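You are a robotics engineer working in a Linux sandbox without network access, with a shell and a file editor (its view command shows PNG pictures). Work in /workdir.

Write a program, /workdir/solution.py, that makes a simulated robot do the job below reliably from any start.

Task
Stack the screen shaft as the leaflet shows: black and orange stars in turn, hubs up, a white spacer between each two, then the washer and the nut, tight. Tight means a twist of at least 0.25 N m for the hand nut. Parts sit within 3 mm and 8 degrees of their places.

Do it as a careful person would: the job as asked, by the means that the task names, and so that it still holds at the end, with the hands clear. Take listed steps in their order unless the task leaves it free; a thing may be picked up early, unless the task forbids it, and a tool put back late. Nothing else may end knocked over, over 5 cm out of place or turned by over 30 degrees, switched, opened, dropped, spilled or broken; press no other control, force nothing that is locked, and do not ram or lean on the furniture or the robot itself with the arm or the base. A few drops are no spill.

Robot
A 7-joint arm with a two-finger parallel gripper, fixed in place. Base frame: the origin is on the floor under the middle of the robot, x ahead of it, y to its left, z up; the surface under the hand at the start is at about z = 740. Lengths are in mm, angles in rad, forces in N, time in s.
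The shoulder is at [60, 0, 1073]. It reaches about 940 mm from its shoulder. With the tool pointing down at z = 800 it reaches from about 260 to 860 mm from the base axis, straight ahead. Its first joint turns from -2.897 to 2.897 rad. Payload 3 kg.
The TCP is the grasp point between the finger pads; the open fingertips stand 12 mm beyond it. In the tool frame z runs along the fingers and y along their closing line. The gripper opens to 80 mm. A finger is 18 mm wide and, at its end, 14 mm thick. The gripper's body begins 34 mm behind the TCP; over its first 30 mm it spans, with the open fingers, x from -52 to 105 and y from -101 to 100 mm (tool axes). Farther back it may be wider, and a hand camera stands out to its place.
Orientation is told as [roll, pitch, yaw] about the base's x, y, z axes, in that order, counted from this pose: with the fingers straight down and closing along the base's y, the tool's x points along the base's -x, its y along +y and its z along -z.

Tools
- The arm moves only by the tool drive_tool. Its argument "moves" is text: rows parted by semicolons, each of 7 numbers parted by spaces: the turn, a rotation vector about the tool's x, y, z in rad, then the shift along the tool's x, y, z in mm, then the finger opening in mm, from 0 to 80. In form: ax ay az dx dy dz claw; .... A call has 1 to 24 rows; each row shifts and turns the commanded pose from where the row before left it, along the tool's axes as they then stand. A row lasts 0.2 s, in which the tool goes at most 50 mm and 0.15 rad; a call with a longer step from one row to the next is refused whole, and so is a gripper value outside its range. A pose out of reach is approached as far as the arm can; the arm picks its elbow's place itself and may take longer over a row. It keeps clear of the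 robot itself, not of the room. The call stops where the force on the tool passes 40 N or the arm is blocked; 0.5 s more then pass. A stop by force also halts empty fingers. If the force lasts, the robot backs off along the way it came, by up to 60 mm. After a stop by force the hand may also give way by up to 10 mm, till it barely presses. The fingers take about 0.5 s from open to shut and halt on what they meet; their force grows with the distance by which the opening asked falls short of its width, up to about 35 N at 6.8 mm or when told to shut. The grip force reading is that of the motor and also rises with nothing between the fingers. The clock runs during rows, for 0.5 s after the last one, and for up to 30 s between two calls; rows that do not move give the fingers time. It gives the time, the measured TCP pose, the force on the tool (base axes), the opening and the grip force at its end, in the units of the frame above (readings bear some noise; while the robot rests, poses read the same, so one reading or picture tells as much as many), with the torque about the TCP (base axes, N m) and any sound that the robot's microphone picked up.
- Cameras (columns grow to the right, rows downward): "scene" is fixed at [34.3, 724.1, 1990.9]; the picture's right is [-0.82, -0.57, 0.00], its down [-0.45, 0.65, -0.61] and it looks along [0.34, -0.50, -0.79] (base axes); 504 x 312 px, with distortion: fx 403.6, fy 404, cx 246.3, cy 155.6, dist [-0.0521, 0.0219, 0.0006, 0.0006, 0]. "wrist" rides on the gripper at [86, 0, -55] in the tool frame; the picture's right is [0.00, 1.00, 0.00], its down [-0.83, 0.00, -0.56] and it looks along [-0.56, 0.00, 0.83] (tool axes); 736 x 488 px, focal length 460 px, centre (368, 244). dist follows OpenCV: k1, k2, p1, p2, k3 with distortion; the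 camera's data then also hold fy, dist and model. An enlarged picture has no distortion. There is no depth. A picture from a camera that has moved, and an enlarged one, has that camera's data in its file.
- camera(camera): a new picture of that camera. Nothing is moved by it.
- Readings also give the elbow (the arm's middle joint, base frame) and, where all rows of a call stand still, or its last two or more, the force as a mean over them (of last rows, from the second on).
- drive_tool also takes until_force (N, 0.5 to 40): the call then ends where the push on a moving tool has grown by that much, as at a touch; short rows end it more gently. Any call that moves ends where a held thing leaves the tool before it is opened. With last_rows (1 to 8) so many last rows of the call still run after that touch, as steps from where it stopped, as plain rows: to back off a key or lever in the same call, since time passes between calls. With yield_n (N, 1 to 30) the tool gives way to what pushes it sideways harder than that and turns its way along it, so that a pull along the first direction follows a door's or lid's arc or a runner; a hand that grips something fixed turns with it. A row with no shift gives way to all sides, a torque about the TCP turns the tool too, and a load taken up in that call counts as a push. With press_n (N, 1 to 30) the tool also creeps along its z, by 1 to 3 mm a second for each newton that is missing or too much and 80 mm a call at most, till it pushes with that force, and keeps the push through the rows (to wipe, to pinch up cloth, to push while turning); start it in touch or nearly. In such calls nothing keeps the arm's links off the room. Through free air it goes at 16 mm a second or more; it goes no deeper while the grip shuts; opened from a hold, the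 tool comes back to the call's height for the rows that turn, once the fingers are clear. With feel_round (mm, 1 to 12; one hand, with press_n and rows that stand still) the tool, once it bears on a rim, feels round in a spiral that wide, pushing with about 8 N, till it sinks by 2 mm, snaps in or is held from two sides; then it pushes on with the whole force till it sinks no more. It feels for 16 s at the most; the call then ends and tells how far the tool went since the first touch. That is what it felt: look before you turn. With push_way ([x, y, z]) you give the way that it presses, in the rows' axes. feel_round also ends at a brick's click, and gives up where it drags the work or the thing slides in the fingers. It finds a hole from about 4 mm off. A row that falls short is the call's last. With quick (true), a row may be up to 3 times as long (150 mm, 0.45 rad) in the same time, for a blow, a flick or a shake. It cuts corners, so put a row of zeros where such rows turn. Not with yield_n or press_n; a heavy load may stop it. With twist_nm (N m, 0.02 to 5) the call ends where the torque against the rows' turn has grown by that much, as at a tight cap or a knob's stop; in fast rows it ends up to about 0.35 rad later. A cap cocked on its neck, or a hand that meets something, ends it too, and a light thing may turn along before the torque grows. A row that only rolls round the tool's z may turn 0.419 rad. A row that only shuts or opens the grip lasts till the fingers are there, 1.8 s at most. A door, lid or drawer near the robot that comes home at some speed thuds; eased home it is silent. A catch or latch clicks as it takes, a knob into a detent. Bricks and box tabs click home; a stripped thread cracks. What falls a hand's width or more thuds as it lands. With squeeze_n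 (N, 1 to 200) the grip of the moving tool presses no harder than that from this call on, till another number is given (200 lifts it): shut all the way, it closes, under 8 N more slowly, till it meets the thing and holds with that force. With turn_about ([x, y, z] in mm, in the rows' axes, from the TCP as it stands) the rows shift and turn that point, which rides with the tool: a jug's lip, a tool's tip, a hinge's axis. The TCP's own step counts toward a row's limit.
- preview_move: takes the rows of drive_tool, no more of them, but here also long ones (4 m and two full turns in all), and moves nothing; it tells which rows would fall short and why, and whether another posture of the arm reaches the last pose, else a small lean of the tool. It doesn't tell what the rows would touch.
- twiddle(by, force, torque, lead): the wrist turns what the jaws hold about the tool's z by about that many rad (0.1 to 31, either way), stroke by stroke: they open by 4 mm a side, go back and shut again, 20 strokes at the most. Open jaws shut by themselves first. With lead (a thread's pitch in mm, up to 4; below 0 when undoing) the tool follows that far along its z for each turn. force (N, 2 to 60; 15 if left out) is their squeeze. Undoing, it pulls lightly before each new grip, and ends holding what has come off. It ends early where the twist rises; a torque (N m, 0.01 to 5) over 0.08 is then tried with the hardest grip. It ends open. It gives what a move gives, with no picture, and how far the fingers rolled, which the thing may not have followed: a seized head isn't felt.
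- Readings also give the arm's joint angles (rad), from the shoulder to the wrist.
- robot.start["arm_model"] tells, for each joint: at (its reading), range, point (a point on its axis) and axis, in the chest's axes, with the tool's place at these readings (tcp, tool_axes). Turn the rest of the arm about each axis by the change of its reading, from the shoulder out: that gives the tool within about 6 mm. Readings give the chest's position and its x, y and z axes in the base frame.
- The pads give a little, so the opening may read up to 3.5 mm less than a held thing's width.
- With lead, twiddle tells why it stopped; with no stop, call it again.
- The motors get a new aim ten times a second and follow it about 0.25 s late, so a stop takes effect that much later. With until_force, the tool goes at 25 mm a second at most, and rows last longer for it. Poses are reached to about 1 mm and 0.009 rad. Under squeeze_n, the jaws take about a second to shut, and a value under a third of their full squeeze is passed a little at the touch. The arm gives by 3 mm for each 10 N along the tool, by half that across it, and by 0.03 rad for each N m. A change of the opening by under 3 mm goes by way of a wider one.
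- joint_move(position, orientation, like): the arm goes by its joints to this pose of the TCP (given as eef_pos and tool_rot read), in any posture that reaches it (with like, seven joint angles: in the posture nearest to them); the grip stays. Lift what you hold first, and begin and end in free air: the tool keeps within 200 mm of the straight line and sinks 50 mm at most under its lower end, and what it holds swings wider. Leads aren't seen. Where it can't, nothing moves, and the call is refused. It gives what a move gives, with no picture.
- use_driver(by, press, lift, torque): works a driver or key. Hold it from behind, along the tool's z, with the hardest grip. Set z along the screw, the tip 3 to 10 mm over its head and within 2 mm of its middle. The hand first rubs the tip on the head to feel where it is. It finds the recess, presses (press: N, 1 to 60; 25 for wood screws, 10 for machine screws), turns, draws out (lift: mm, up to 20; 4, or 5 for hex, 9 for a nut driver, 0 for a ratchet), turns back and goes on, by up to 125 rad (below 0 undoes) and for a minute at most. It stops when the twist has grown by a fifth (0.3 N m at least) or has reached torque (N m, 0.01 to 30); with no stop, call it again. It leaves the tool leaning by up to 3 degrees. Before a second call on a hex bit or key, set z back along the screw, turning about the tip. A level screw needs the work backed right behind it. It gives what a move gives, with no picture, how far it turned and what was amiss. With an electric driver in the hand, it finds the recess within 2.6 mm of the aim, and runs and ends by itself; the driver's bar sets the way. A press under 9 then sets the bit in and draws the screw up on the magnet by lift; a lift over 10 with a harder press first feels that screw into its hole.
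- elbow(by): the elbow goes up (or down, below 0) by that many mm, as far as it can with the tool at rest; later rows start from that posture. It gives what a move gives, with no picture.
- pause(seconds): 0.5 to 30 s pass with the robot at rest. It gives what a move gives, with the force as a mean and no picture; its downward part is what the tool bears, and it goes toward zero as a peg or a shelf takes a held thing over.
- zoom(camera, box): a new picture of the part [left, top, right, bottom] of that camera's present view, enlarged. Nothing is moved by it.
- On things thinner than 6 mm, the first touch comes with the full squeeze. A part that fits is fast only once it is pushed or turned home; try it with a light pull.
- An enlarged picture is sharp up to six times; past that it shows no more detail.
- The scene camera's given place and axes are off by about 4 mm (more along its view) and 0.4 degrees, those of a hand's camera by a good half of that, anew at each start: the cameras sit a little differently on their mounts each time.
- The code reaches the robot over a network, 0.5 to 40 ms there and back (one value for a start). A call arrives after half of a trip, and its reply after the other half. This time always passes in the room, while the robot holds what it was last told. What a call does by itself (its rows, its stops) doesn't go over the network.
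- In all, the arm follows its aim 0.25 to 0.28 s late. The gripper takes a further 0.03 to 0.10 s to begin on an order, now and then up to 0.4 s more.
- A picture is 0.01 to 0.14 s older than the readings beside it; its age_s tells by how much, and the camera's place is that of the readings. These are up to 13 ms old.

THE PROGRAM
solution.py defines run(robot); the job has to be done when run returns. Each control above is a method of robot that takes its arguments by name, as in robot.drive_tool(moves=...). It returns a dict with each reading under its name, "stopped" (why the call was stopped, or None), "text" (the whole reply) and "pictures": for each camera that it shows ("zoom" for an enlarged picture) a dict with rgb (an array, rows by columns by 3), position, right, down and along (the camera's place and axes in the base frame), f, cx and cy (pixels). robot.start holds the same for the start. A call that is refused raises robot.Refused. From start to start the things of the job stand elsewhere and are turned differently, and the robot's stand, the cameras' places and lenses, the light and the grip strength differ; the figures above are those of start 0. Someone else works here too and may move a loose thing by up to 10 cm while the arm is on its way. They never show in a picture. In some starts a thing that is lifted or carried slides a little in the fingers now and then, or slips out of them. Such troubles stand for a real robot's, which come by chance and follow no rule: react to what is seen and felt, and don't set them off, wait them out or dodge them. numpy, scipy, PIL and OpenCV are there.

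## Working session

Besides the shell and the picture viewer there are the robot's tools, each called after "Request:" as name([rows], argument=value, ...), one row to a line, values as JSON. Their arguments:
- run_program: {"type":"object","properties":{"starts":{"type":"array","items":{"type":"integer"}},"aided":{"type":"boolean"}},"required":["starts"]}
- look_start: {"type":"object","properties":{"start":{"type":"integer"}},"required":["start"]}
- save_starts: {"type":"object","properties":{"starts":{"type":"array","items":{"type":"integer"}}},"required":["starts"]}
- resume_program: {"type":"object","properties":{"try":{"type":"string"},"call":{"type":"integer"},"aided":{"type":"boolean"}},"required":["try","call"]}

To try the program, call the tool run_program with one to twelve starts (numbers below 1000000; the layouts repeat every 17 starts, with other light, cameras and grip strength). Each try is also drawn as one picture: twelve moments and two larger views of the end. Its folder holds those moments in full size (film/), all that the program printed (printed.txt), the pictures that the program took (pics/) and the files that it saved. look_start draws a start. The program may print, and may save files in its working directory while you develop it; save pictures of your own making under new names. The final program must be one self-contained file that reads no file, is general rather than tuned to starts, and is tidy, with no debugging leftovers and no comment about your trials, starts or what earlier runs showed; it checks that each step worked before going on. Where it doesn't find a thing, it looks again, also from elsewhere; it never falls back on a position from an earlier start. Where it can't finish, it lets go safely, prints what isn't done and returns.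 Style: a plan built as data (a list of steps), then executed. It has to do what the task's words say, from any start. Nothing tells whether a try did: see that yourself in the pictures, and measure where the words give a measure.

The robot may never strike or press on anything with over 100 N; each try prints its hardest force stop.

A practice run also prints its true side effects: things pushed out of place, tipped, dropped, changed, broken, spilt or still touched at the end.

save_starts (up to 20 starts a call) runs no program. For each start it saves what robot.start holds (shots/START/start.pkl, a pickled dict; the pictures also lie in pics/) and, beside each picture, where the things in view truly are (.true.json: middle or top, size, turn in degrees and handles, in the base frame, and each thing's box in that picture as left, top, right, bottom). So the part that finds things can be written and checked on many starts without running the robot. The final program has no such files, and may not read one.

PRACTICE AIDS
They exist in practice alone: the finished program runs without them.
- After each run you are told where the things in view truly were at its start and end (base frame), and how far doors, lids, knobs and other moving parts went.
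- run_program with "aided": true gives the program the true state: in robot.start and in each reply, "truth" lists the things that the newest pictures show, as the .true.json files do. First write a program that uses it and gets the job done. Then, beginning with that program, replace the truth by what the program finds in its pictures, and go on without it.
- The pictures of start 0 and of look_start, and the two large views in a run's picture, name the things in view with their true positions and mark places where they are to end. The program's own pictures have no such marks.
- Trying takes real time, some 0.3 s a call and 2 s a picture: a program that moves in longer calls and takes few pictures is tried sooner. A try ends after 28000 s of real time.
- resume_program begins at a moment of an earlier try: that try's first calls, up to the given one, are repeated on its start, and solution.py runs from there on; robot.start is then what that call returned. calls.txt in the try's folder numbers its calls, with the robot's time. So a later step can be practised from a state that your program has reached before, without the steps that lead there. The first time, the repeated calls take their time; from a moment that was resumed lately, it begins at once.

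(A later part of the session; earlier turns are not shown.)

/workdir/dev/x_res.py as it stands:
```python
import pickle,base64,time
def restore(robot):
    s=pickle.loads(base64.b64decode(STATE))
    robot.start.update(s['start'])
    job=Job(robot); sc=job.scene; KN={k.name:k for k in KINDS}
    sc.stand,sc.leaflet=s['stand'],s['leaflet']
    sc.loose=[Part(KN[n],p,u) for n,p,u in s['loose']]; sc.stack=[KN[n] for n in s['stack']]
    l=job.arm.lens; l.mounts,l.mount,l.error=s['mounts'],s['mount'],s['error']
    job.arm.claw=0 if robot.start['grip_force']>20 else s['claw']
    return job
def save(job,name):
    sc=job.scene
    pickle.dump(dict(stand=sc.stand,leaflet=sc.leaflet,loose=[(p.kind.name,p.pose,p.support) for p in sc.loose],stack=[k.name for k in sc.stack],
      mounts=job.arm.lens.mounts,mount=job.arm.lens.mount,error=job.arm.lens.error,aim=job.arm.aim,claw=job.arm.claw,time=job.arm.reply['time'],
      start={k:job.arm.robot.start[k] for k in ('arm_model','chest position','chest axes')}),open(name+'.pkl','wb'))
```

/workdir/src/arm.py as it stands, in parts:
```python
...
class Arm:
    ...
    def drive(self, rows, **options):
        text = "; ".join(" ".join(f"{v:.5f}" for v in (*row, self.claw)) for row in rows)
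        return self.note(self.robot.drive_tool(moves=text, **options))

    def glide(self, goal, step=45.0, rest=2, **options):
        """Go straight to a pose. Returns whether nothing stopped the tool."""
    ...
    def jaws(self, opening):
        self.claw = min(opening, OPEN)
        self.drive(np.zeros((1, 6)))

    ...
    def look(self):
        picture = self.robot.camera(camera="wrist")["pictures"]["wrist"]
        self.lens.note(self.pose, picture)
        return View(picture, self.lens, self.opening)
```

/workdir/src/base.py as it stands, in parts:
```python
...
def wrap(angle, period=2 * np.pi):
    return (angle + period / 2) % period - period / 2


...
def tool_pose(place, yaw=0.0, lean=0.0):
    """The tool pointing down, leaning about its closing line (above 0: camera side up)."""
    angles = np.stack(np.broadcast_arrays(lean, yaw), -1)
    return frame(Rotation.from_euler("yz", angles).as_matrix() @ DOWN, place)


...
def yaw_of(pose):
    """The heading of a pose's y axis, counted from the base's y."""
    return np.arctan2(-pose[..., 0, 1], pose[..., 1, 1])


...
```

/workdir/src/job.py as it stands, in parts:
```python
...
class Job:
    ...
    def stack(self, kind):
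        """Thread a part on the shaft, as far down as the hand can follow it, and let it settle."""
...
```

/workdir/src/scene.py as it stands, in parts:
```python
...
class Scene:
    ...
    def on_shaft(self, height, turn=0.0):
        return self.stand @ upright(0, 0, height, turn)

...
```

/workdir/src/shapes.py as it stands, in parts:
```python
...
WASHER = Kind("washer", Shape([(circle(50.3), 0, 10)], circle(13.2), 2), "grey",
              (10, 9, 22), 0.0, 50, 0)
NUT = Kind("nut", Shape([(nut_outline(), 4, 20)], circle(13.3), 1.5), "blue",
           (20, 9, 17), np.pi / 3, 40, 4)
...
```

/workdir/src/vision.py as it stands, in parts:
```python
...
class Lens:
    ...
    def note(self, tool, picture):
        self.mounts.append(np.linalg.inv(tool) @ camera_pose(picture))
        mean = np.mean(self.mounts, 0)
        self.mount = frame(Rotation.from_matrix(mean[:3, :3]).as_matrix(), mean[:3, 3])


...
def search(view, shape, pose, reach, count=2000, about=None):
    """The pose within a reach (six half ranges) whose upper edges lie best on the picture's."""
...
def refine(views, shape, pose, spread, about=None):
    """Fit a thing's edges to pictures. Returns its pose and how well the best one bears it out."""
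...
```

```bash
cd /workdir; cat src/job.py; cat dev/x_run.py dev/res.sh dev/build.sh
```

```text
# ---------------------------------------------------------------- the job

STACK = (BLACK, SPACER, ORANGE, SPACER, BLACK, SPACER, ORANGE, SPACER, BLACK, WASHER, NUT)
LOOKOUTS = (  # sets of tool poses to look from: bearing, distance from the shoulder, height, lean
    [(bearing, 415, 530, 0.2) for bearing in (0, -0.62, 0.62)],
    [(bearing, 640, 400, 0.3) for bearing in (0.8, 0.3, -0.3, -0.8)],
    [(bearing, 400, 420, 0.6) for bearing in (-1.1, -0.35, 0.35, 1.1)],
)
TRIES = 6


class Job:
    def __init__(self, robot):
        self.arm, self.scene = Arm(robot), Scene()
        self.overview = []  # the latest pictures of the whole table

    # -- getting about

    def planner(self, part):
        return Planner(self.arm.chain, self.scene, part)

    def rise(self):
        self.arm.rise_to(self.scene.table + CRUISE)

    def travel(self, pose, joints=None):
        """Go over everything to a pose at the cruising height or above. Returns whether it came."""
        self.rise()
        if joints is None:
            joints = self.arm.chain.postures(pose[None], 0)[2]
            if not len(joints):
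                return False
        return self.arm.swing_to(pose, np.ravel(joints))

    def lookouts(self, poses):
        """Pictures from a set of lookouts."""
        shoulder, views = self.arm.chain.shoulder, []
        for bearing, distance, height, lean in poses:
            place = np.r_[shoulder[:2] + polar(distance, bearing), self.scene.table + height]
            if self.travel(tool_pose(place, bearing, lean)):
                views.append(self.arm.look())
        return views

    def look_at(self, point, turn, lean, distance):
        """A picture of a point from above, the tool turned against its bearing; None out of reach."""
        pose = tool_pose((0, 0, 0), yaw_towards(point - self.arm.chain.shoulder) + turn, lean)
        camera = pose @ self.arm.lens.mount
        pose = shifted(pose, point - distance * camera[:3, 2] - camera[:3, 3])
        pose[2, 3] = max(pose[2, 3], self.scene.table + CRUISE)
        return self.arm.look() if self.travel(pose) else None

    # -- finding the things

    def missing(self):
        """The kinds of which fewer parts are known than the stack still needs."""
        needed, known = STACK[len(self.scene.stack):], [part.kind for part in self.scene.loose]
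        return [kind for kind in KINDS if known.count(kind) < needed.count(kind)]

    def survey(self):
        """Find the stand, the leaflet and the parts, and with them the camera's error."""
        scene, views, stand = self.scene, [], None
        for poses in LOOKOUTS:
            views += self.lookouts(poses)
            stand = find_stand(views, scene.table) if stand is None else stand
            scene.leaflet = find_leaflet(views, scene.table)
            if stand is not None and scene.leaflet is not None:
                break
        if stand is None:
            raise Trouble("the shaft was not found")
        scene.stand, self.overview = stand, views
        for view in views:
            scene.note(view)
        close = [self.look_at(stand[:3, 3] + 150 * UP, turn, 0.15, 300) for turn in (1.4, 0, -1.4)]
        views = views + [view for view in close if view]
        things = [(STAND, stand, (COLLAR, SQUARE_TOP))]
        things += [(part.kind.shape, part.pose, (part.kind.shape.height,)) for part in scene.loose]
        stand, *poses = calibrate(self.arm.lens, views, things)
        scene.stand = refine(views, STAND, stand, level(0, 0.05))[0]
        for part, pose in zip(scene.loose, poses):
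            part.pose = pose
        print('stand',scene.stand[:3,3].round(2),np.degrees(yaw_of(scene.stand)).round(2),'lens',self.arm.lens.error[:3,3].round(1),' '.join('%s %.2f'%(p.kind.name[:2],p.support) for p in scene.loose))  #DBG
        if self.missing():
            self.search_table(LOOKOUTS[1:])

    def search_table(self, sets=LOOKOUTS):
        """Look over the table until every part that is still needed is known."""
        for poses in sets:
            for view in self.lookouts(poses):
                self.scene.note(view, kinds=self.missing())
            if not self.missing():
                return
        raise Trouble("not found: " + ", ".join(kind.name for kind in self.missing()))

    def still_there(self, part):
        """Look at a part from near by and correct its pose. If it is gone, forget it."""
        view = self.arm.look()
        pose, support = refine([view], part.kind.shape, part.pose, level(3, 0.1 * (part.kind.period > 0)))
        if support < 0.7:
            pose, support = fit_lying(view, part.kind, part.pose, 12)
        print('   look',part.kind.name,(pose[:2,3]-part.place[:2]).round(1),round(support,2))  #DBG
        if support > SURE - 0.1:
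            part.pose = pose
            return True
        self.scene.loose.remove(part)
        x, y = part.place[:2]
        near = (x - 200, x + 200, y - 200, y + 200)
        self.scene.note(view, near, [part.kind])
        if part.kind in self.missing():
            self.arm.glide(shifted(self.arm.aim, (self.scene.table + CRUISE - self.arm.aim[2, 3]) * UP))
            self.scene.note(self.arm.look(), near, [part.kind])
        return False

    # -- handling a part

    def pick(self, part, grip):
        """Grip a lying part. Returns its pose in the tool frame; None if that failed."""
        arm, kind = self.arm, part.kind
        top, end = grip.poses
        hold = np.linalg.inv(part.pose) @ end
        if not self.travel(top, grip.first_joints):
            return None
        arm.claw = kind.width + GAP
        for height in (130, 40):
            before = part.pose
            if not arm.glide(shifted(end, height * UP)) or not self.still_there(part):
                return None
            turn = wrap(yaw_of(part.pose) - yaw_of(before), kind.period) if kind.period else 0
            part.pose = shifted(before @ upright(0, 0, 0, turn), part.place - before[:3, 3])
            end = part.pose @ hold
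            if np.linalg.norm(end[:3, 3] - grip.poses[1, :3, 3]) > 8 or abs(turn) > 0.1:
                return None
        arm.glide(shifted(end, (kind.shape.height + 2 - kind.shoulder) * UP), rest=0)
        arm.glide(end, until_force=5)
        if arm.pose[2, 3] > end[2, 3] + 3:
            return None
        arm.jaws(0)
        grasp = np.linalg.inv(arm.pose) @ part.pose
        grasp[1, 3] = 0
        if not arm.holds(kind):
            arm.jaws(kind.width + GAP)
            return None
        print('   gripped, joints off',(arm.joints-grip.last_joints).round(2))  #DBG
        self.scene.loose.remove(part)
        return grasp

    def carry(self, kind, grasp, poses):
        """Carry the held part along poses. Returns its pose in the tool frame; None if it is lost."""
        for pose in poses:
            if not self.arm.glide(pose, rest=2 * (pose is poses[-1])) and self.arm.holds(kind):
                raise Trouble(f"the arm was stopped while it carried the {kind.name}")
            if not self.arm.holds(kind):
                break
        return self.regard(kind, grasp)

    def regard(self, kind, grasp):
        """The present pose of a held part in the tool frame; None if it is no longer held."""
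        if not self.arm.holds(kind):
            print(f"The {kind.name} slipped from the fingers.")
            r=self.arm.reply; print("   SLIP",r["time"],r["eef_pos"],r["grip_width"],r["grip_force"],r["stopped"])  #DBG
            self.arm.jaws(OPEN)
            return None
        seen, support = fit_held(self.arm.look(), kind, grasp)
        d=pose_error(grasp,seen); print('   held',kind.name,(1000*d[:3]).round(1),np.degrees(d[3:]).round(1),round(support,2),self.arm.opening)  #DBG
        return seen if support > 0.4 else grasp

    def free_spots(self, part):
        """Places on the open table, clear of the other things, where a part is easy to grip."""
        scene, shoulder = self.scene, self.arm.chain.shoulder
        spots = np.array([np.r_[shoulder[:2] + polar(distance, bearing), scene.table]
                          for distance in range(380, 730, 48) for bearing in np.arange(-1.2, 1.21, 0.08)])
        rings = spots[:, None] + np.c_[circle(300, 24), np.zeros(24)]
        green, shown = (np.max([look_up(mask(view), view.project(rings)) for view in self.overview], 0)
                        for mask in (lambda view: view.colours["table"], lambda view: view.free))
        clear = [np.linalg.norm(spots - other.place, axis=1) - other.kind.shape.radius - part.kind.shape.radius - 45
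                 for other in scene.loose if other is not part]
        way, axis = unit(spots - shoulder)[:, :2], scene.stand[:2, 3] - shoulder[:2]
        forearm = np.minimum(unit(way) @ axis, np.linalg.norm((spots - shoulder)[:, :2], axis=1))
        clear += [scene.from_leaflet(spots) - 140,
                  np.linalg.norm(unit(way) * forearm[:, None] - axis, axis=1) - 215]
        spots = spots[(np.min(clear, 0) > 0) & (green.sum(1) > 0.8 * shown.sum(1)) & (shown.mean(1) > 0.6)]
        return spots[np.argsort(np.linalg.norm(spots - part.place, axis=1))[:80:2]]

    def is_handy(self, part):
        if part.handy is None:
            full = copy(self.scene)
            full.stack = STACK[:-1]
            part.handy = Planner(self.arm.chain, full, part).plain_grip() is not None
        return part.handy

    def shift(self, part, grip, way):
        """Move a part along a way to another spot on the table."""
        arm, kind = self.arm, part.kind
        spot = way.poses[-1] @ np.linalg.inv(grip.poses[-1]) @ part.pose
        grasp = self.pick(part, grip)
        if grasp is not None:
            grasp = self.carry(kind, grasp, list(way.poses[:-1]))
        if grasp is not None:
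            end = spot @ np.linalg.inv(grasp)
            arm.glide(shifted(end, 10 * UP), rest=0)
            arm.glide(shifted(end, -3 * UP), until_force=3)
            print('   set down, joints off',(arm.joints-way.last_joints).round(2))  #DBG
            arm.jaws(kind.width + GAP)
            self.scene.loose.append(Part(kind, spot))

    def bring_out(self, parts):
        """Move one of some awkward parts, or else a part that is in their way, to the open table."""
        neighbours = [other for other in self.scene.loose if other not in parts
                      and any(np.linalg.norm(other.place - part.place) < 200 for part in parts)]
        for group in (parts, neighbours):
            options = [(self.planner(part).any_grip(), part) for part in group]
            for grip, part in sorted((o for o in options if o[0]), key=lambda o: o[0].cost):
                way = self.planner(part).to_table(grip, self.free_spots(part))
                print('  bring out',part.kind.name,part.place[:2].round(),grip.dbg,'\n     ',way and way.dbg)  #DBG
                if way:
                    return self.shift(part, grip, way)
        raise Trouble(f"the arm cannot get at the {parts[0].kind.name}")

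    def gather(self):
        """Bring out the parts that lie too far off, or that the growing stack would shut in."""
        for _ in range(3 * TRIES):
            if self.missing():
                self.search_table()
            awkward = [part for part in self.scene.loose if not self.is_handy(part)]
            if not awkward:
                return
            self.bring_out(awkward)

    def fetch(self, kind):
        """Hold a part of a kind just over the shaft's end. Returns its pose in the tool frame."""
        for _ in range(2 * TRIES):
            if kind in self.missing():
                self.search_table()
            parts = [part for part in self.scene.loose if part.kind is kind]
            for part in sorted(parts, key=lambda part: -part.support):
                grip = self.planner(part).plain_grip()
                way = grip and self.planner(part).to_shaft(grip)
                if way:
                    break
            else:
                self.bring_out(parts)
                continue
            print('  fetch',part.kind.name,part.place[:2].round(),grip.dbg,'\n     ',way.dbg)  #DBG
            over = way.poses[-1] @ np.linalg.inv(grip.poses[-1]) @ part.pose
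            grasp = self.pick(part, grip)
            if grasp is not None:
                grasp = self.carry(kind, grasp, list(way.poses))
            if grasp is not None:
                print('   over, joints off',(self.arm.joints-way.last_joints).round(2))  #DBG
                self.arm.glide(shifted(over, (8 - HOVER) * UP) @ np.linalg.inv(grasp))
                return grasp
        raise Trouble(f"the {kind.name} could not be brought to the shaft")

    # -- on the shaft

    def lower(self, grasp, height):
        """Lower a held part down the shaft to a height. Returns how far short of it it stopped."""
        arm = self.arm
        goal = shifted(arm.aim, (self.scene.table + height - (arm.aim @ grasp)[2, 3]) * UP)
        arm.glide(goal, until_force=10)
        print('   lower',((arm.pose@grasp)[:3,3]-self.scene.stand[:3,3]).round(1),height,arm.reply['wrist_force'])  #DBG
        return arm.pose[2, 3] - goal[2, 3]

    def is_seated(self, kind):
        """Whether a picture shows a part of a kind at the top of the stack."""
        view, seat = self.arm.look(), self.scene.on_shaft(self.scene.level)
        pose = search(view, kind.shape, seat, np.array([1, 1, 4, 0, 0, 0.05]), 600)
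        pose, support = refine([view], kind.shape, pose, np.array([1, 1, 4, 0.01, 0.01, 0.05 * (kind.period > 0)]))
        print('   seat',kind.name,(pose[:3,3]-seat[:3,3]).round(1),round(support,2),round(shows_face(view,kind,pose),2))  #DBG
        return support > 0.4 and abs(pose[2, 3] - seat[2, 3]) < 4

    def stack(self, kind):
        """Thread a part on the shaft, as far down as the hand can follow it, and let it settle."""
        arm, scene = self.arm, self.scene
        for _ in range(TRIES):
            grasp = self.fetch(kind)
            under_tool = (arm.aim[2, 3] - (arm.aim @ grasp)[2, 3])
            height = max(scene.level, STUD_TOP - PALM + 4 - under_tool)
            if self.lower(grasp, height) > max(2.5, SQUARE_TOP - 12 - height):
                raise Trouble('did not go on')
            arm.jaws(kind.width + GAP)
            arm.rise_to(scene.table + STUD_TOP + 60)
            if self.is_seated(kind):
                scene.stack.append(kind)
                return
            raise Trouble('not seated')
VERBOSE=False
import pickle,time,os
def save(job,name):
    sc=job.scene
    pickle.dump(dict(stand=sc.stand,leaflet=sc.leaflet,loose=[(p.kind.name,p.pose,p.support) for p in sc.loose],stack=[k.name for k in sc.stack],
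      mounts=job.arm.lens.mounts,mount=job.arm.lens.mount,error=job.arm.lens.error,aim=job.arm.aim,claw=job.arm.claw,time=job.arm.reply['time'],
      start={k:job.arm.robot.start[k] for k in ('arm_model','chest position','chest axes')}),open(name+'.pkl','wb'))
def run(robot):
    job=Job(robot)
    steps=[('survey',job.survey),('gather',job.gather)]+[(k.name,lambda k=k:job.stack(k)) for k in STACK[:-1]]
    for i,(n,f) in enumerate(steps):
        t=time.time(); f(); print('==',n,'t',job.arm.reply['time'],'real %.0f'%(time.time()-t)); save(job,'state%02d'%i)
#!/bin/bash
# usage: res.sh state.pkl script.py
cd /workdir; echo "STATE='$(base64 -w0 $1)'" > /tmp/state.py; dev/build.sh src/job.py /tmp/state.py dev/x_res.py $2
#!/bin/bash
# usage: build.sh extra_file...  -> solution.py
cd /workdir
( for f in head base shapes kin vision scene arm; do cat src/$f.py; echo; echo; done; for f in "$@"; do cat $f; echo; echo; done ) > solution.py
python -c "import ast;ast.parse(open('/workdir/solution.py').read())"
```

```bash
cd /workdir; cat dev/x_res.py; ls runs | tail -8; tail -12 runs/021_start2/calls.txt; tail -40 runs/021_start2/printed.txt; tail -60 solution.py | cut -c1-220; ls /tmp/*.pkl /tmp/*.py
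```

```text
import pickle,base64,time
def restore(robot):
    s=pickle.loads(base64.b64decode(STATE))
    robot.start.update(s['start'])
    job=Job(robot); sc=job.scene; KN={k.name:k for k in KINDS}
    sc.stand,sc.leaflet=s['stand'],s['leaflet']
    sc.loose=[Part(KN[n],p,u) for n,p,u in s['loose']]; sc.stack=[KN[n] for n in s['stack']]
    l=job.arm.lens; l.mounts,l.mount,l.error=s['mounts'],s['mount'],s['error']
    job.arm.claw=0 if robot.start['grip_force']>20 else s['claw']
    return job
def save(job,name):
    sc=job.scene
    pickle.dump(dict(stand=sc.stand,leaflet=sc.leaflet,loose=[(p.kind.name,p.pose,p.support) for p in sc.loose],stack=[k.name for k in sc.stack],
      mounts=job.arm.lens.mounts,mount=job.arm.lens.mount,error=job.arm.lens.error,aim=job.arm.aim,claw=job.arm.claw,time=job.arm.reply['time'],
      start={k:job.arm.robot.start[k] for k in ('arm_model','chest position','chest axes')}),open(name+'.pkl','wb'))
014_start0
015_start0
016_start0
017_start0
018_start2
019_start2
020_start2
021_start2
281 415.4 s drive_tool
282 415.5 s camera
283 417.6 s drive_tool
284 420.2 s drive_tool
285 420.2 s camera
286 423.8 s drive_tool
287 425.4 s drive_tool
288 425.4 s camera
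289 494.6 s twiddle
290 494.6 s camera
291 557.5 s twiddle
292 557.5 s camera
   t 415.5 [717.1, 215.8, 808.4] err [0.0, 0.0, 0.0, 0.0, 0.0, 0.0] F [0.9, 0.6, -0.9] T [0.04, -0.02, 0.04] w 39.3 None ['taken']
   held nut [-0.   0.1 10.9] [-0.8 -3.9 -0.2] 0.91 38.8
[[-9.9800e-01  4.0000e-03  6.8000e-02 -3.7000e-02]
 [ 3.0000e-03  1.0000e+00 -1.5000e-02  1.1700e-01]
 [-6.8000e-02 -1.5000e-02 -9.9800e-01  2.9425e+01]
 [ 0.0000e+00  0.0000e+00  0.0000e+00  1.0000e+00]]
   t 425.4 [590.9, -97.9, 1008.0] err [0.0, 0.0, 0.0, 0.0, 0.0, 0.0] F [-0.5, 0.4, 1.0] T [0.0, -0.01, 0.0] w 38.8 stopped in row 2: the force on the tool changed by as much as was asked; the commanded pose now lies on the row's line, as far along as the tool got []
   lower [  0.5   0.9 238.8] 228 [-0.5, 0.4, 1.0]
   t 494.6 [590.3, -99.2, 1001.9] err [0.0, 0.0, 0.0, 0.0, 0.0, 0.0] F [-0.1, 0.2, 0.0] T [0.0, 0.0, -0.01] w 60.1 None ['fingers rolled: 15.533', 'strokes: 7']
time: 494.6
eef_pos: [590.3, -99.2, 1001.9]
tool_rot: [0.026, -0.061, -2.19]
wrist_force: [-0.1, 0.2, 0.0]
mean force: [0.01, 0.07, 0.08]
ft_torque: [0.0, 0.0, -0.01]
grip_width: 60.1
grip_force: 0.0
joint angles: [0.005, 0.058, -0.175, 2.187, -0.072, 0.901, 2.065]
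elbow: [161.0, -15.2, 1384.3]
chest position: [0.1, 0.0, 1073.0]
chest axes: [[1.0, 0.0, 0.0], [0.0, 1.0, 0.0], [0.0, 0.0, 1.0]]
fingers rolled: 15.533
strokes: 7 ['stopped', 'text', 'time', 'eef_pos', 'tool_rot', 'wrist_force', 'mean force', 'ft_torque', 'grip_width', 'grip_force', 'joint angles', 'elbow', 'chest position', 'chest axes', 'fingers rolled', 'strokes', 'pictures']
   t 557.5 [589.8, -99.7, 997.7] err [0.0, 0.0, 0.0, 0.0, 0.0, 0.0] F [-0.2, -0.5, -0.7] T [0.02, -0.01, -0.03] w 60.1 None ['fingers rolled: 15.359', 'strokes: 6']
time: 557.5
eef_pos: [589.8, -99.7, 997.7]
tool_rot: [-0.012, -0.064, -1.838]
wrist_force: [-0.2, -0.5, -0.7]
mean force: [0.47, 0.11, -0.21]
ft_torque: [0.02, -0.01, -0.03]
grip_width: 60.1
grip_force: 0.0
joint angles: [-0.023, 0.07, -0.148, 2.18, -0.066, 0.911, 1.709]
elbow: [163.4, -17.4, 1381.7]
chest position: [0.1, 0.0, 1073.0]
chest axes: [[1.0, 0.0, 0.0], [0.0, 1.0, 0.0], [0.0, 0.0, 1.0]]
fingers rolled: 15.359
strokes: 6 ['stopped', 'text', 'time', 'eef_pos', 'tool_rot', 'wrist_force', 'mean force', 'ft_torque', 'grip_width', 'grip_force', 'joint angles', 'elbow', 'chest position', 'chest axes', 'fingers rolled', 'strokes', 'pictures']
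    def is_seated(self, kind):
        """Whether a picture shows a part of a kind at the top of the stack."""
        view, seat = self.arm.look(), self.scene.on_shaft(self.scene.level)
        pose = search(view, kind.shape, seat, np.array([1, 1, 4, 0, 0, 0.05]), 600)
        pose, support = refine([view], kind.shape, pose, np.array([1, 1, 4, 0.01, 0.01, 0.05 * (kind.period > 0)]))
        print('   seat',kind.name,(pose[:3,3]-seat[:3,3]).round(1),round(support,2),round(shows_face(view,kind,pose),2))  #DBG
        return support > 0.4 and abs(pose[2, 3] - seat[2, 3]) < 4

    def stack(self, kind):
        """Thread a part on the shaft, as far down as the hand can follow it, and let it settle."""
        arm, scene = self.arm, self.scene
        for _ in range(TRIES):
            grasp = self.fetch(kind)
            under_tool = (arm.aim[2, 3] - (arm.aim @ grasp)[2, 3])
            height = max(scene.level, STUD_TOP - PALM + 4 - under_tool)
            if self.lower(grasp, height) > max(2.5, SQUARE_TOP - 12 - height):
                raise Trouble('did not go on')
            arm.jaws(kind.width + GAP)
            arm.rise_to(scene.table + STUD_TOP + 60)
            if self.is_seated(kind):
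                scene.stack.append(kind)
                return
            raise Trouble('not seated')


STATE='gASVnysAAAAAAAB9lCiMBXN0YW5klIwWbnVtcHkuX2NvcmUubXVsdGlhcnJheZSMDF9yZWNvbnN0cnVjdJSTlIwFbnVtcHmUjAduZGFycmF5lJOUSwCFlEMBYpSHlFKUKEsBSwRLBIaUaAWMBWR0eXBllJOUjAJmOJSJiIeUUpQoSwOMATyUTk5OSv////9K/////0sAdJRiiUOAAAAAA


import pickle,base64,time
def restore(robot):
    s=pickle.loads(base64.b64decode(STATE))
    robot.start.update(s['start'])
    job=Job(robot); sc=job.scene; KN={k.name:k for k in KINDS}
    sc.stand,sc.leaflet=s['stand'],s['leaflet']
    sc.loose=[Part(KN[n],p,u) for n,p,u in s['loose']]; sc.stack=[KN[n] for n in s['stack']]
    l=job.arm.lens; l.mounts,l.mount,l.error=s['mounts'],s['mount'],s['error']
    job.arm.claw=0 if robot.start['grip_force']>20 else s['claw']
    return job
def save(job,name):
    sc=job.scene
    pickle.dump(dict(stand=sc.stand,leaflet=sc.leaflet,loose=[(p.kind.name,p.pose,p.support) for p in sc.loose],stack=[k.name for k in sc.stack],
      mounts=job.arm.lens.mounts,mount=job.arm.lens.mount,error=job.arm.lens.error,aim=job.arm.aim,claw=job.arm.claw,time=job.arm.reply['time'],
      start={k:job.arm.robot.start[k] for k in ('arm_model','chest position','chest axes')}),open(name+'.pkl','wb'))


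VERBOSE=False
def run(robot):
    global VERBOSE
    job=restore(robot); arm=job.arm; sc=job.scene; sc.stack.append(WASHER); sc.loose=[]
    grasp=np.linalg.inv(arm.pose)@upright(*arm.pose[:2,3],arm.pose[2,3]-18.5,yaw_of(arm.pose))
    arm.rise_to(1035); over=sc.on_shaft(STUD_TOP+HOVER,yaw_of(arm.pose))
    arm.glide(over@np.linalg.inv(grasp)); grasp=job.regard(NUT,grasp); print(grasp.round(3))
    arm.glide(shifted(over,-17*UP)@np.linalg.inv(grasp))
    VERBOSE=True
    job.lower(grasp,228)
    save(job,'nut'); arm.look()
    for k in range(2):
        r=robot.twiddle(by=31,force=15,torque=0.45,lead=1.75); arm.note(r,True); print(r['text'],list(r)); arm.look()


/tmp/012_start0.pkl
/tmp/012_start2.pkl
/tmp/cal.pkl
/tmp/e.py
/tmp/state.py
/tmp/v.py
```

```bash
cd /workdir; cat > /tmp/e.py <<'E'
VERBOSE=False
def run(robot):
    global VERBOSE
    job=restore(robot); arm=job.arm; sc=job.scene; sc.stack.append(WASHER); sc.loose=[]
    VERBOSE=True
    for k in range(2):
        r=robot.twiddle(by=31,force=15,torque=0.45,lead=1.75); arm.note(r,True); print({k:v for k,v in r.items() if k not in ('joint angles','elbow','chest position','chest axes','pictures','text')}); print(r['text'].split('chest axes')[1]); arm.look()
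E
dev/res.sh /tmp/012_start2.pkl /tmp/e.py
```

```text
(no output)
```

Request:
resume_program(try="021_start2", call=291)

```text
start 2: the program ran to its end; ended at 620 s after 4 calls; force stops 0; side effects: none; picture: runs/022_start2/film.png
truly, at the start (base frame, mm): screen star middle [458.0, 81.0, 752.0], turned -44.0 degrees; star spacer middle [593.0, -225.0, 748.0], turned -66.0 degrees; screen star middle [417.0, -258.0, 752.0], turned -132.0 degrees; star spacer middle [739.0, -230.0, 748.0], turned -144.0 degrees; screen star middle [466.0, -493.0, 752.0], turned 101.0 degrees; star spacer middle [580.0, -315.0, 748.0], turned -62.0 degrees; screen star middle [433.0, 281.0, 752.0], turned -52.0 degrees; star spacer middle [653.0, -529.0, 748.0], turned -112.0 degrees; screen star middle [693.0, 104.0, 752.0], turned -58.0 degrees; end washer middle [712.0, -56.0, 745.0], turned -101.0 degrees; hand nut middle [768.0, 266.0, 750.0], turned -117.0 degrees
truly, at the end (base frame, mm): screen star middle [590.0, -100.0, 945.0], turned -92.0 degrees; screen star middle [590.0, -100.0, 905.0], turned -91.0 degrees; screen star middle [590.0, -100.0, 865.0], turned 179.0 degrees; screen star middle [590.0, -100.0, 826.0], turned -91.0 degrees; screen star middle [590.0, -101.0, 786.0], turned -90.0 degrees; end washer middle [589.0, -101.0, 962.0], turned -96.0 degrees; hand nut middle [590.0, -100.0, 977.0], turned 36.0 degrees; leaflet middle [919.0, -54.0, 873.0], turned -89.0 degrees
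   t 555.3 [590.1, -99.9, 990.0] err [0.0, 0.0, 0.0, 0.0, 0.0, 0.0] F [0.3, 0.0, -0.5] T [0.04, 0.03, -0.01] w 60.8 None ['fingers rolled: 15.708', 'strokes: 6']
   t 603.8 [590.3, -98.9, 988.3] err [0.0, 0.0, 0.0, 0.0, 0.0, 0.0] F [0.6, 0.0, -0.3] T [0.02, -0.02, -0.04] w 59.8 the twist at the wrist rose to the torque asked for ['fingers rolled: 6.789', 'strokes: 5']
{'stopped': 'the twist at the wrist rose to the torque asked for', 'time': 603.8, 'eef_pos': [590.3, -98.9, 988.3], 'tool_rot': [0.042, 0.048, 1.527], 'wrist_force': [0.6, 0.0, -0.3], 'mean force': [-0.28, 0.59, 0.12], 'ft_torque': [0.02, -0.02, -0.04], 'grip_width': 59.8, 'grip_force': 0.2, 'fingers rolled': 6.789, 'strokes': 5}
: [[1.0, 0.0, 0.0], [0.0, 1.0, 0.0], [0.0, 0.0, 1.0]]
fingers rolled: 6.789
strokes: 5
stopped: the twist at the wrist rose to the torque asked for
   t 619.7 [590.9, -99.1, 988.5] err [0.0, 0.0, 0.0, 0.0, 0.0, 0.0] F [-1.0, -0.6, -0.2] T [0.03, 0.01, 0.0] w 64.1 the twist at the wrist rose to the torque asked for ['fingers rolled: 0.768', 'strokes: 2']
{'stopped': 'the twist at the wrist rose to the torque asked for', 'time': 619.7, 'eef_pos': [590.9, -99.1, 988.5], 'tool_rot': [-0.031, 0.061, 0.545], 'wrist_force': [-1.0, -0.6, -0.2], 'mean force': [-0.03, 0.05, -0.29], 'ft_torque': [0.03, 0.01, 0.0], 'grip_width': 64.1, 'grip_force': 0.1, 'fingers rolled': 0.768, 'strokes': 2}
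: [[1.0, 0.0, 0.0], [0.0, 1.0, 0.0], [0.0, 0.0, 1.0]]
fingers rolled: 0.768
strokes: 2
stopped: the twist at the wrist rose to the torque asked for
```

View /workdir/runs/022_start2/film.png

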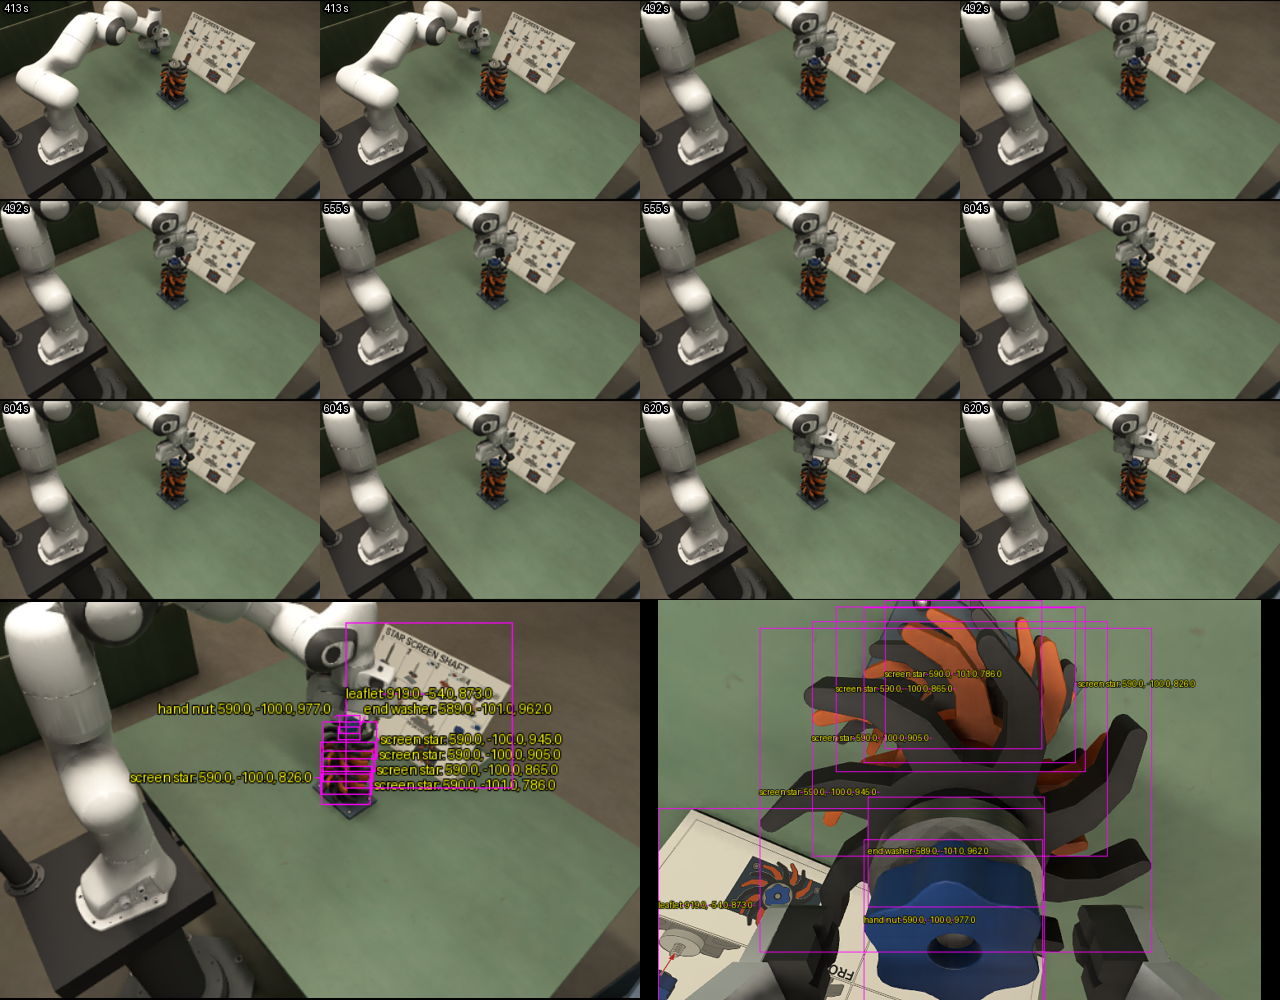

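```bash
cd /workdir; ls runs/022_start2 runs/022_start2/pics | tail -20
```

```text
runs/022_start2:
calls.txt
film
film.png
pics
printed.txt
solution.py

runs/022_start2/pics:
338_wrist.json
338_wrist.png
340_wrist.json
340_wrist.png
```

```bash
cd /workdir; cat runs/022_start2/calls.txt | tail -5; cat > /tmp/e.py <<'E'
VERBOSE=False
def nut(job):
    view=job.arm.look(); seat=job.scene.on_shaft(228)
    pose=search(view,NUT.shape,seat,np.array([1,1,6,0,0,0.55]),3000)
    pose,s=refine([view],NUT.shape,pose,np.array([1,1,4,0.01,0.01,0.05]))
    print('nut',(pose[:3,3]-seat[:3,3]).round(1),round(yaw_of(pose),3),round(s,2)); return pose
def run(robot):
    global VERBOSE
    job=restore(robot); arm=job.arm; sc=job.scene; sc.stack.append(WASHER); sc.loose=[]
    arm.jaws(64); p=nut(job)
    yaw=yaw_of(arm.pose); yaw+=wrap(yaw_of(p)-yaw,np.pi/3)
    arm.glide(tool_pose(sc.on_shaft(228+17)[:3,3],yaw)); nut(job)
    arm.jaws(0)
    for sign,n in ((1,7),(-1,26)):
        for k in range(n):
            arm.drive([[0,0,sign*0.006,0,0,0],[0]*6,[0]*6]); r=arm.reply
            print(sign,k,r['tool_rot'][2],r['ft_torque'][2],r['grip_width'],end=' | ')
            if abs(r['ft_torque'][2])>0.6: break
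        print(); nut(job)
E
dev/res.sh /tmp/012_start2.pkl /tmp/e.py
```

```text
291 555.3 s twiddle
292 603.8 s twiddle
293 603.8 s camera
294 619.7 s twiddle
295 619.8 s camera
```

Request:
resume_program(try="022_start2", call=293)

```text
start 2: the program ran to its end; ended at 656 s after 37 calls; force stops 0; side effects: screen nut is still touched; picture: runs/023_start2/film.png
truly, at the start (base frame, mm): screen star middle [458.0, 81.0, 752.0], turned -44.0 degrees; star spacer middle [593.0, -225.0, 748.0], turned -66.0 degrees; screen star middle [417.0, -258.0, 752.0], turned -132.0 degrees; star spacer middle [739.0, -230.0, 748.0], turned -144.0 degrees; screen star middle [466.0, -493.0, 752.0], turned 101.0 degrees; star spacer middle [580.0, -315.0, 748.0], turned -62.0 degrees; screen star middle [433.0, 281.0, 752.0], turned -52.0 degrees; star spacer middle [653.0, -529.0, 748.0], turned -112.0 degrees; screen star middle [693.0, 104.0, 752.0], turned -58.0 degrees; end washer middle [712.0, -56.0, 745.0], turned -101.0 degrees; hand nut middle [768.0, 266.0, 750.0], turned -117.0 degrees
truly, at the end (base frame, mm): screen star middle [590.0, -100.0, 945.0], turned -88.0 degrees; screen star middle [590.0, -100.0, 905.0], turned -88.0 degrees; screen star middle [590.0, -100.0, 866.0], turned -179.0 degrees; screen star middle [590.0, -100.0, 826.0], turned -90.0 degrees; screen star middle [590.0, -101.0, 786.0], turned -90.0 degrees; end washer middle [590.0, -101.0, 962.0], turned -91.0 degrees; hand nut middle [590.0, -100.0, 977.0], turned 41.0 degrees; leaflet middle [919.0, -54.0, 873.0], turned -89.0 degrees
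   t 617.5 [590.7, -99.8, 988.2] err [0.0, 0.0, 0.0, 0.0, 0.0, 0.0] F [0.9, 0.6, -0.4] T [0.04, -0.02, 0.04] w 60.3 None ['taken']
nut [-0.4 -0.   0.1] -0.458 0.9
nut [-0.4 -0.2  0.1] -0.459 0.82
1 0 2.688 0.17 39.2 | 1 1 2.688 0.18 39.2 | 1 2 2.688 0.47 39.2 | 1 3 2.683 0.68 39.2 | 
nut [-0.3  0.1 -0. ] -0.459 0.82
-1 0 2.683 0.33 39.2 | -1 1 2.683 0.26 39.2 | -1 2 2.683 0.06 39.2 | -1 3 2.683 0.04 39.2 | -1 4 2.691 -0.05 39.2 | -1 5 2.698 -0.02 39.2 | -1 6 2.705 -0.03 39.2 | -1 7 2.705 -0.04 39.2 | -1 8 2.714 -0.04 39.2 | -1 9 2.723 -0.07 39.2 | -1 10 2.73 -0.01 39.2 | -1 11 2.731 0.02 39.2 | -1 12 2.738 -0.07 39.2 | -1 13 2.747 -0.08 39.2 | -1 14 2.754 -0.08 39.2 | -1 15 2.754 -0.08 39.2 | -1 16 2.761 -0.1 39.2 | -1 17 2.768 -0.08 39.2 | -1 18 2.775 -0.09 39.2 | -1 19 2.78 -0.11 39.2 | -1 20 2.786 -0.14 39.2 | -1 21 2.791 -0.08 39.2 | -1 22 2.796 -0.1 39.2 | -1 23 2.801 -0.13 39.2 | -1 24 2.808 -0.13 39.2 | -1 25 2.813 -0.09 39.2 | 
nut [-0.2  0.1  0.1] -0.357 0.81
```

```bash
cd /workdir; cat > /tmp/e2.py <<'E'
VERBOSE=False
def run(robot):
    job=restore(robot); arm=job.arm; sc=job.scene; sc.stack.append(WASHER); sc.loose=[]
    for sign,n in ((-1,24),(1,40)):
        for k in range(n):
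            arm.drive([[0,0,sign*0.02,0,0,0],[0]*6,[0]*6]); r=arm.reply
            print(r['tool_rot'][2],r['ft_torque'][2],end=' | ')
            if abs(r['ft_torque'][2])>0.7: break
        print(); nut(job)
E
sed -n 2,6p /tmp/e.py >> /tmp/e2.py; dev/res.sh /tmp/012_start2.pkl /tmp/e2.py; tail -2 runs/023_start2/calls.txt
```

```text
329 656.1 s drive_tool
330 656.1 s camera
```

Request:
resume_program(try="023_start2", call=329)

```text
start 2: the program ran to its end; ended at 722 s after 59 calls; force stops 0; side effects: screen nut is still touched; picture: runs/024_start2/film.png
truly, at the start (base frame, mm): screen star middle [458.0, 81.0, 752.0], turned -44.0 degrees; star spacer middle [593.0, -225.0, 748.0], turned -66.0 degrees; screen star middle [417.0, -258.0, 752.0], turned -132.0 degrees; star spacer middle [739.0, -230.0, 748.0], turned -144.0 degrees; screen star middle [466.0, -493.0, 752.0], turned 101.0 degrees; star spacer middle [580.0, -315.0, 748.0], turned -62.0 degrees; screen star middle [433.0, 281.0, 752.0], turned -52.0 degrees; star spacer middle [653.0, -529.0, 748.0], turned -112.0 degrees; screen star middle [693.0, 104.0, 752.0], turned -58.0 degrees; end washer middle [712.0, -56.0, 745.0], turned -101.0 degrees; hand nut middle [768.0, 266.0, 750.0], turned -117.0 degrees
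truly, at the end (base frame, mm): screen star middle [590.0, -100.0, 945.0], turned -93.0 degrees; screen star middle [590.0, -100.0, 905.0], turned -93.0 degrees; screen star middle [590.0, -100.0, 865.0], turned 179.0 degrees; screen star middle [590.0, -100.0, 826.0], turned -91.0 degrees; screen star middle [590.0, -101.0, 786.0], turned -90.0 degrees; end washer middle [589.0, -101.0, 962.0], turned -96.0 degrees; hand nut middle [590.0, -100.0, 977.0], turned 34.0 degrees; leaflet middle [919.0, -54.0, 873.0], turned -89.0 degrees
2.836 -0.11 | 2.854 -0.14 | 2.874 -0.12 | 2.898 -0.14 | 2.911 -0.11 | 2.937 -0.11 | 2.949 -0.15 | 2.974 -0.14 | 2.999 -0.15 | 3.013 -0.11 | 3.035 -0.11 | 3.06 -0.15 | 3.073 -0.12 | 3.096 -0.12 | 3.112 -0.17 | 3.138 -0.07 | -3.129 -0.09 | -3.107 -0.14 | -3.086 -0.12 | -3.068 -0.15 | -3.046 -0.17 | -3.03 -0.17 | -3.002 -0.07 | -2.986 -0.09 | 
nut [-0.1 -0.   0.4] 0.135 0.77
-3.0 0.06 | -3.019 0.07 | -3.044 0.09 | -3.06 0.1 | -3.084 0.09 | -3.1 0.08 | -3.124 0.13 | -3.138 0.08 | 3.122 0.13 | 3.105 0.12 | 3.082 0.14 | 3.067 0.13 | 3.046 0.16 | 3.023 0.19 | 3.007 0.2 | 2.985 0.15 | 2.962 0.02 | 2.95 0.14 | 2.927 0.14 | 2.906 0.15 | 2.888 0.18 | 2.868 0.25 | 2.847 0.16 | 2.827 0.14 | 2.806 0.1 | 2.785 0.17 | 2.766 0.15 | 2.744 0.08 | 2.725 0.23 | 2.705 0.15 | 2.686 0.11 | 2.679 0.61 | 2.67 0.87 | 
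nut [-0.5  0.3  0. ] 0.574 0.81
```

```bash
cd /workdir; grep -h "seat\|held" runs/012_start*/printed.txt | head -60; grep -h "==" runs/012_start2/printed.txt
```

```text
   held washer [ 0.7  0.3 -0.4] [-0.  -0.3  0.1] 0.96 47.9
   held spacer [-0.7  0.2  0.1] [ 0.6 -1.  -0.3] 0.86 42.6
   held black star [ 0.9  0.3 -0.9] [ 0.1  0.1 -0.3] 0.94 45.3
   seat black star [ 0.5  0.1 -1.1] 0.77 0.71
   held spacer [-0.1  0.7 -0.9] [-0.9 -1.  -1.7] 0.93 42.7
   seat spacer [-0.5  0.   1.6] 0.67 0.54
   held orange star [ 0.5  0.4 -0.9] [-0.  -0.1 -0.8] 0.94 44.5
   seat orange star [ 0.6  1.  -0.7] 0.77 0.79
   held spacer [-0.6  0.2 -0.1] [-0.  -0.4  0.8] 0.96 42.6
   seat spacer [0.4 0.9 0.1] 0.69 0.61
   held black star [ 0.9  0.3 -1.1] [-0.1  0.  -0.3] 0.93 44.8
   seat black star [-0.2  0.1 -0.1] 0.85 0.69
   held spacer [-0.3  0.4 -0.4] [ 0.3 -1.  -0.3] 0.89 42.8
   held spacer [-1.  -0.6 -0.7] [-0.5 -1.3 -0.1] 0.9 42.8
   held washer [ 1.3 -0.6 -1.7] [-0.   0.3  0.8] 0.87 48.5
   held spacer [-0.3 -0.7 -0.6] [-0.1 -1.3  1.6] 0.83 42.6
   held black star [ 0.5 -0.7 -1.6] [ 0.   0.  -0.5] 0.94 45.1
   seat black star [ 0.  -0.3 -0.5] 0.68 0.71
   held spacer [-0.1 -0.6 -1.2] [ 0.1 -0.8 -0.2] 0.91 42.5
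   seat spacer [-0.7  0.2  3.2] 0.68 0.55
   held orange star [ 0.3 -0.7 -1.4] [ 0.  -0.1 -0.6] 0.92 45.2
   seat orange star [ 0.3 -0.4 -0.1] 0.77 0.98
   held spacer [ 0.7 -0.9  2.7] [ 0.7 -0.6 -1.4] 0.79 42.4
   seat spacer [-0.5 -0.3  1. ] 0.67 0.67
   held black star [ 1.5 -0.7 -1. ] [ 0.1 -0.   3.3] 0.93 44.6
   seat black star [-0.  -0.4  0.3] 0.8 0.67
   held spacer [ 0.  -0.9  3.1] [ 0.9 -0.5 -1.2] 0.77 42.2
   seat spacer [ 0.6 -0.1  1.8] 0.7 0.68
   held orange star [ 1.2 -0.6 -1.4] [ 0.  -0.1 -0.4] 0.91 45.2
   seat orange star [-0.1  0.3  0.2] 0.84 0.75
   held spacer [-0.  -0.6 -0.9] [-0.1 -0.7  0. ] 0.93 42.9
   seat spacer [-0.4  0.2  1. ] 0.78 0.76
   held black star [ 1.  -0.6  5. ] [-0.1  0.4  0.9] 0.87 44.2
   seat black star [ 0.4 -0.4  0.8] 0.95 1.0
   held washer [ 1.1 -0.7 -1.6] [-0.1  0.3  0.9] 0.79 48.5
== survey t 26.8 real 44
== gather t 111.2 real 99
== black star t 140.6 real 33
== spacer t 168.3 real 34
== orange star t 195.1 real 34
== spacer t 223.4 real 36
== black star t 251.3 real 33
== spacer t 279.5 real 34
== orange star t 305.5 real 35
== spacer t 345.0 real 50
== black star t 371.4 real 36
    t=time.time(); f(); print('==',n,'t',job.arm.reply['time'],'real %.0f'%(time.time()-t)); save(job,'state%02d'%i)
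```

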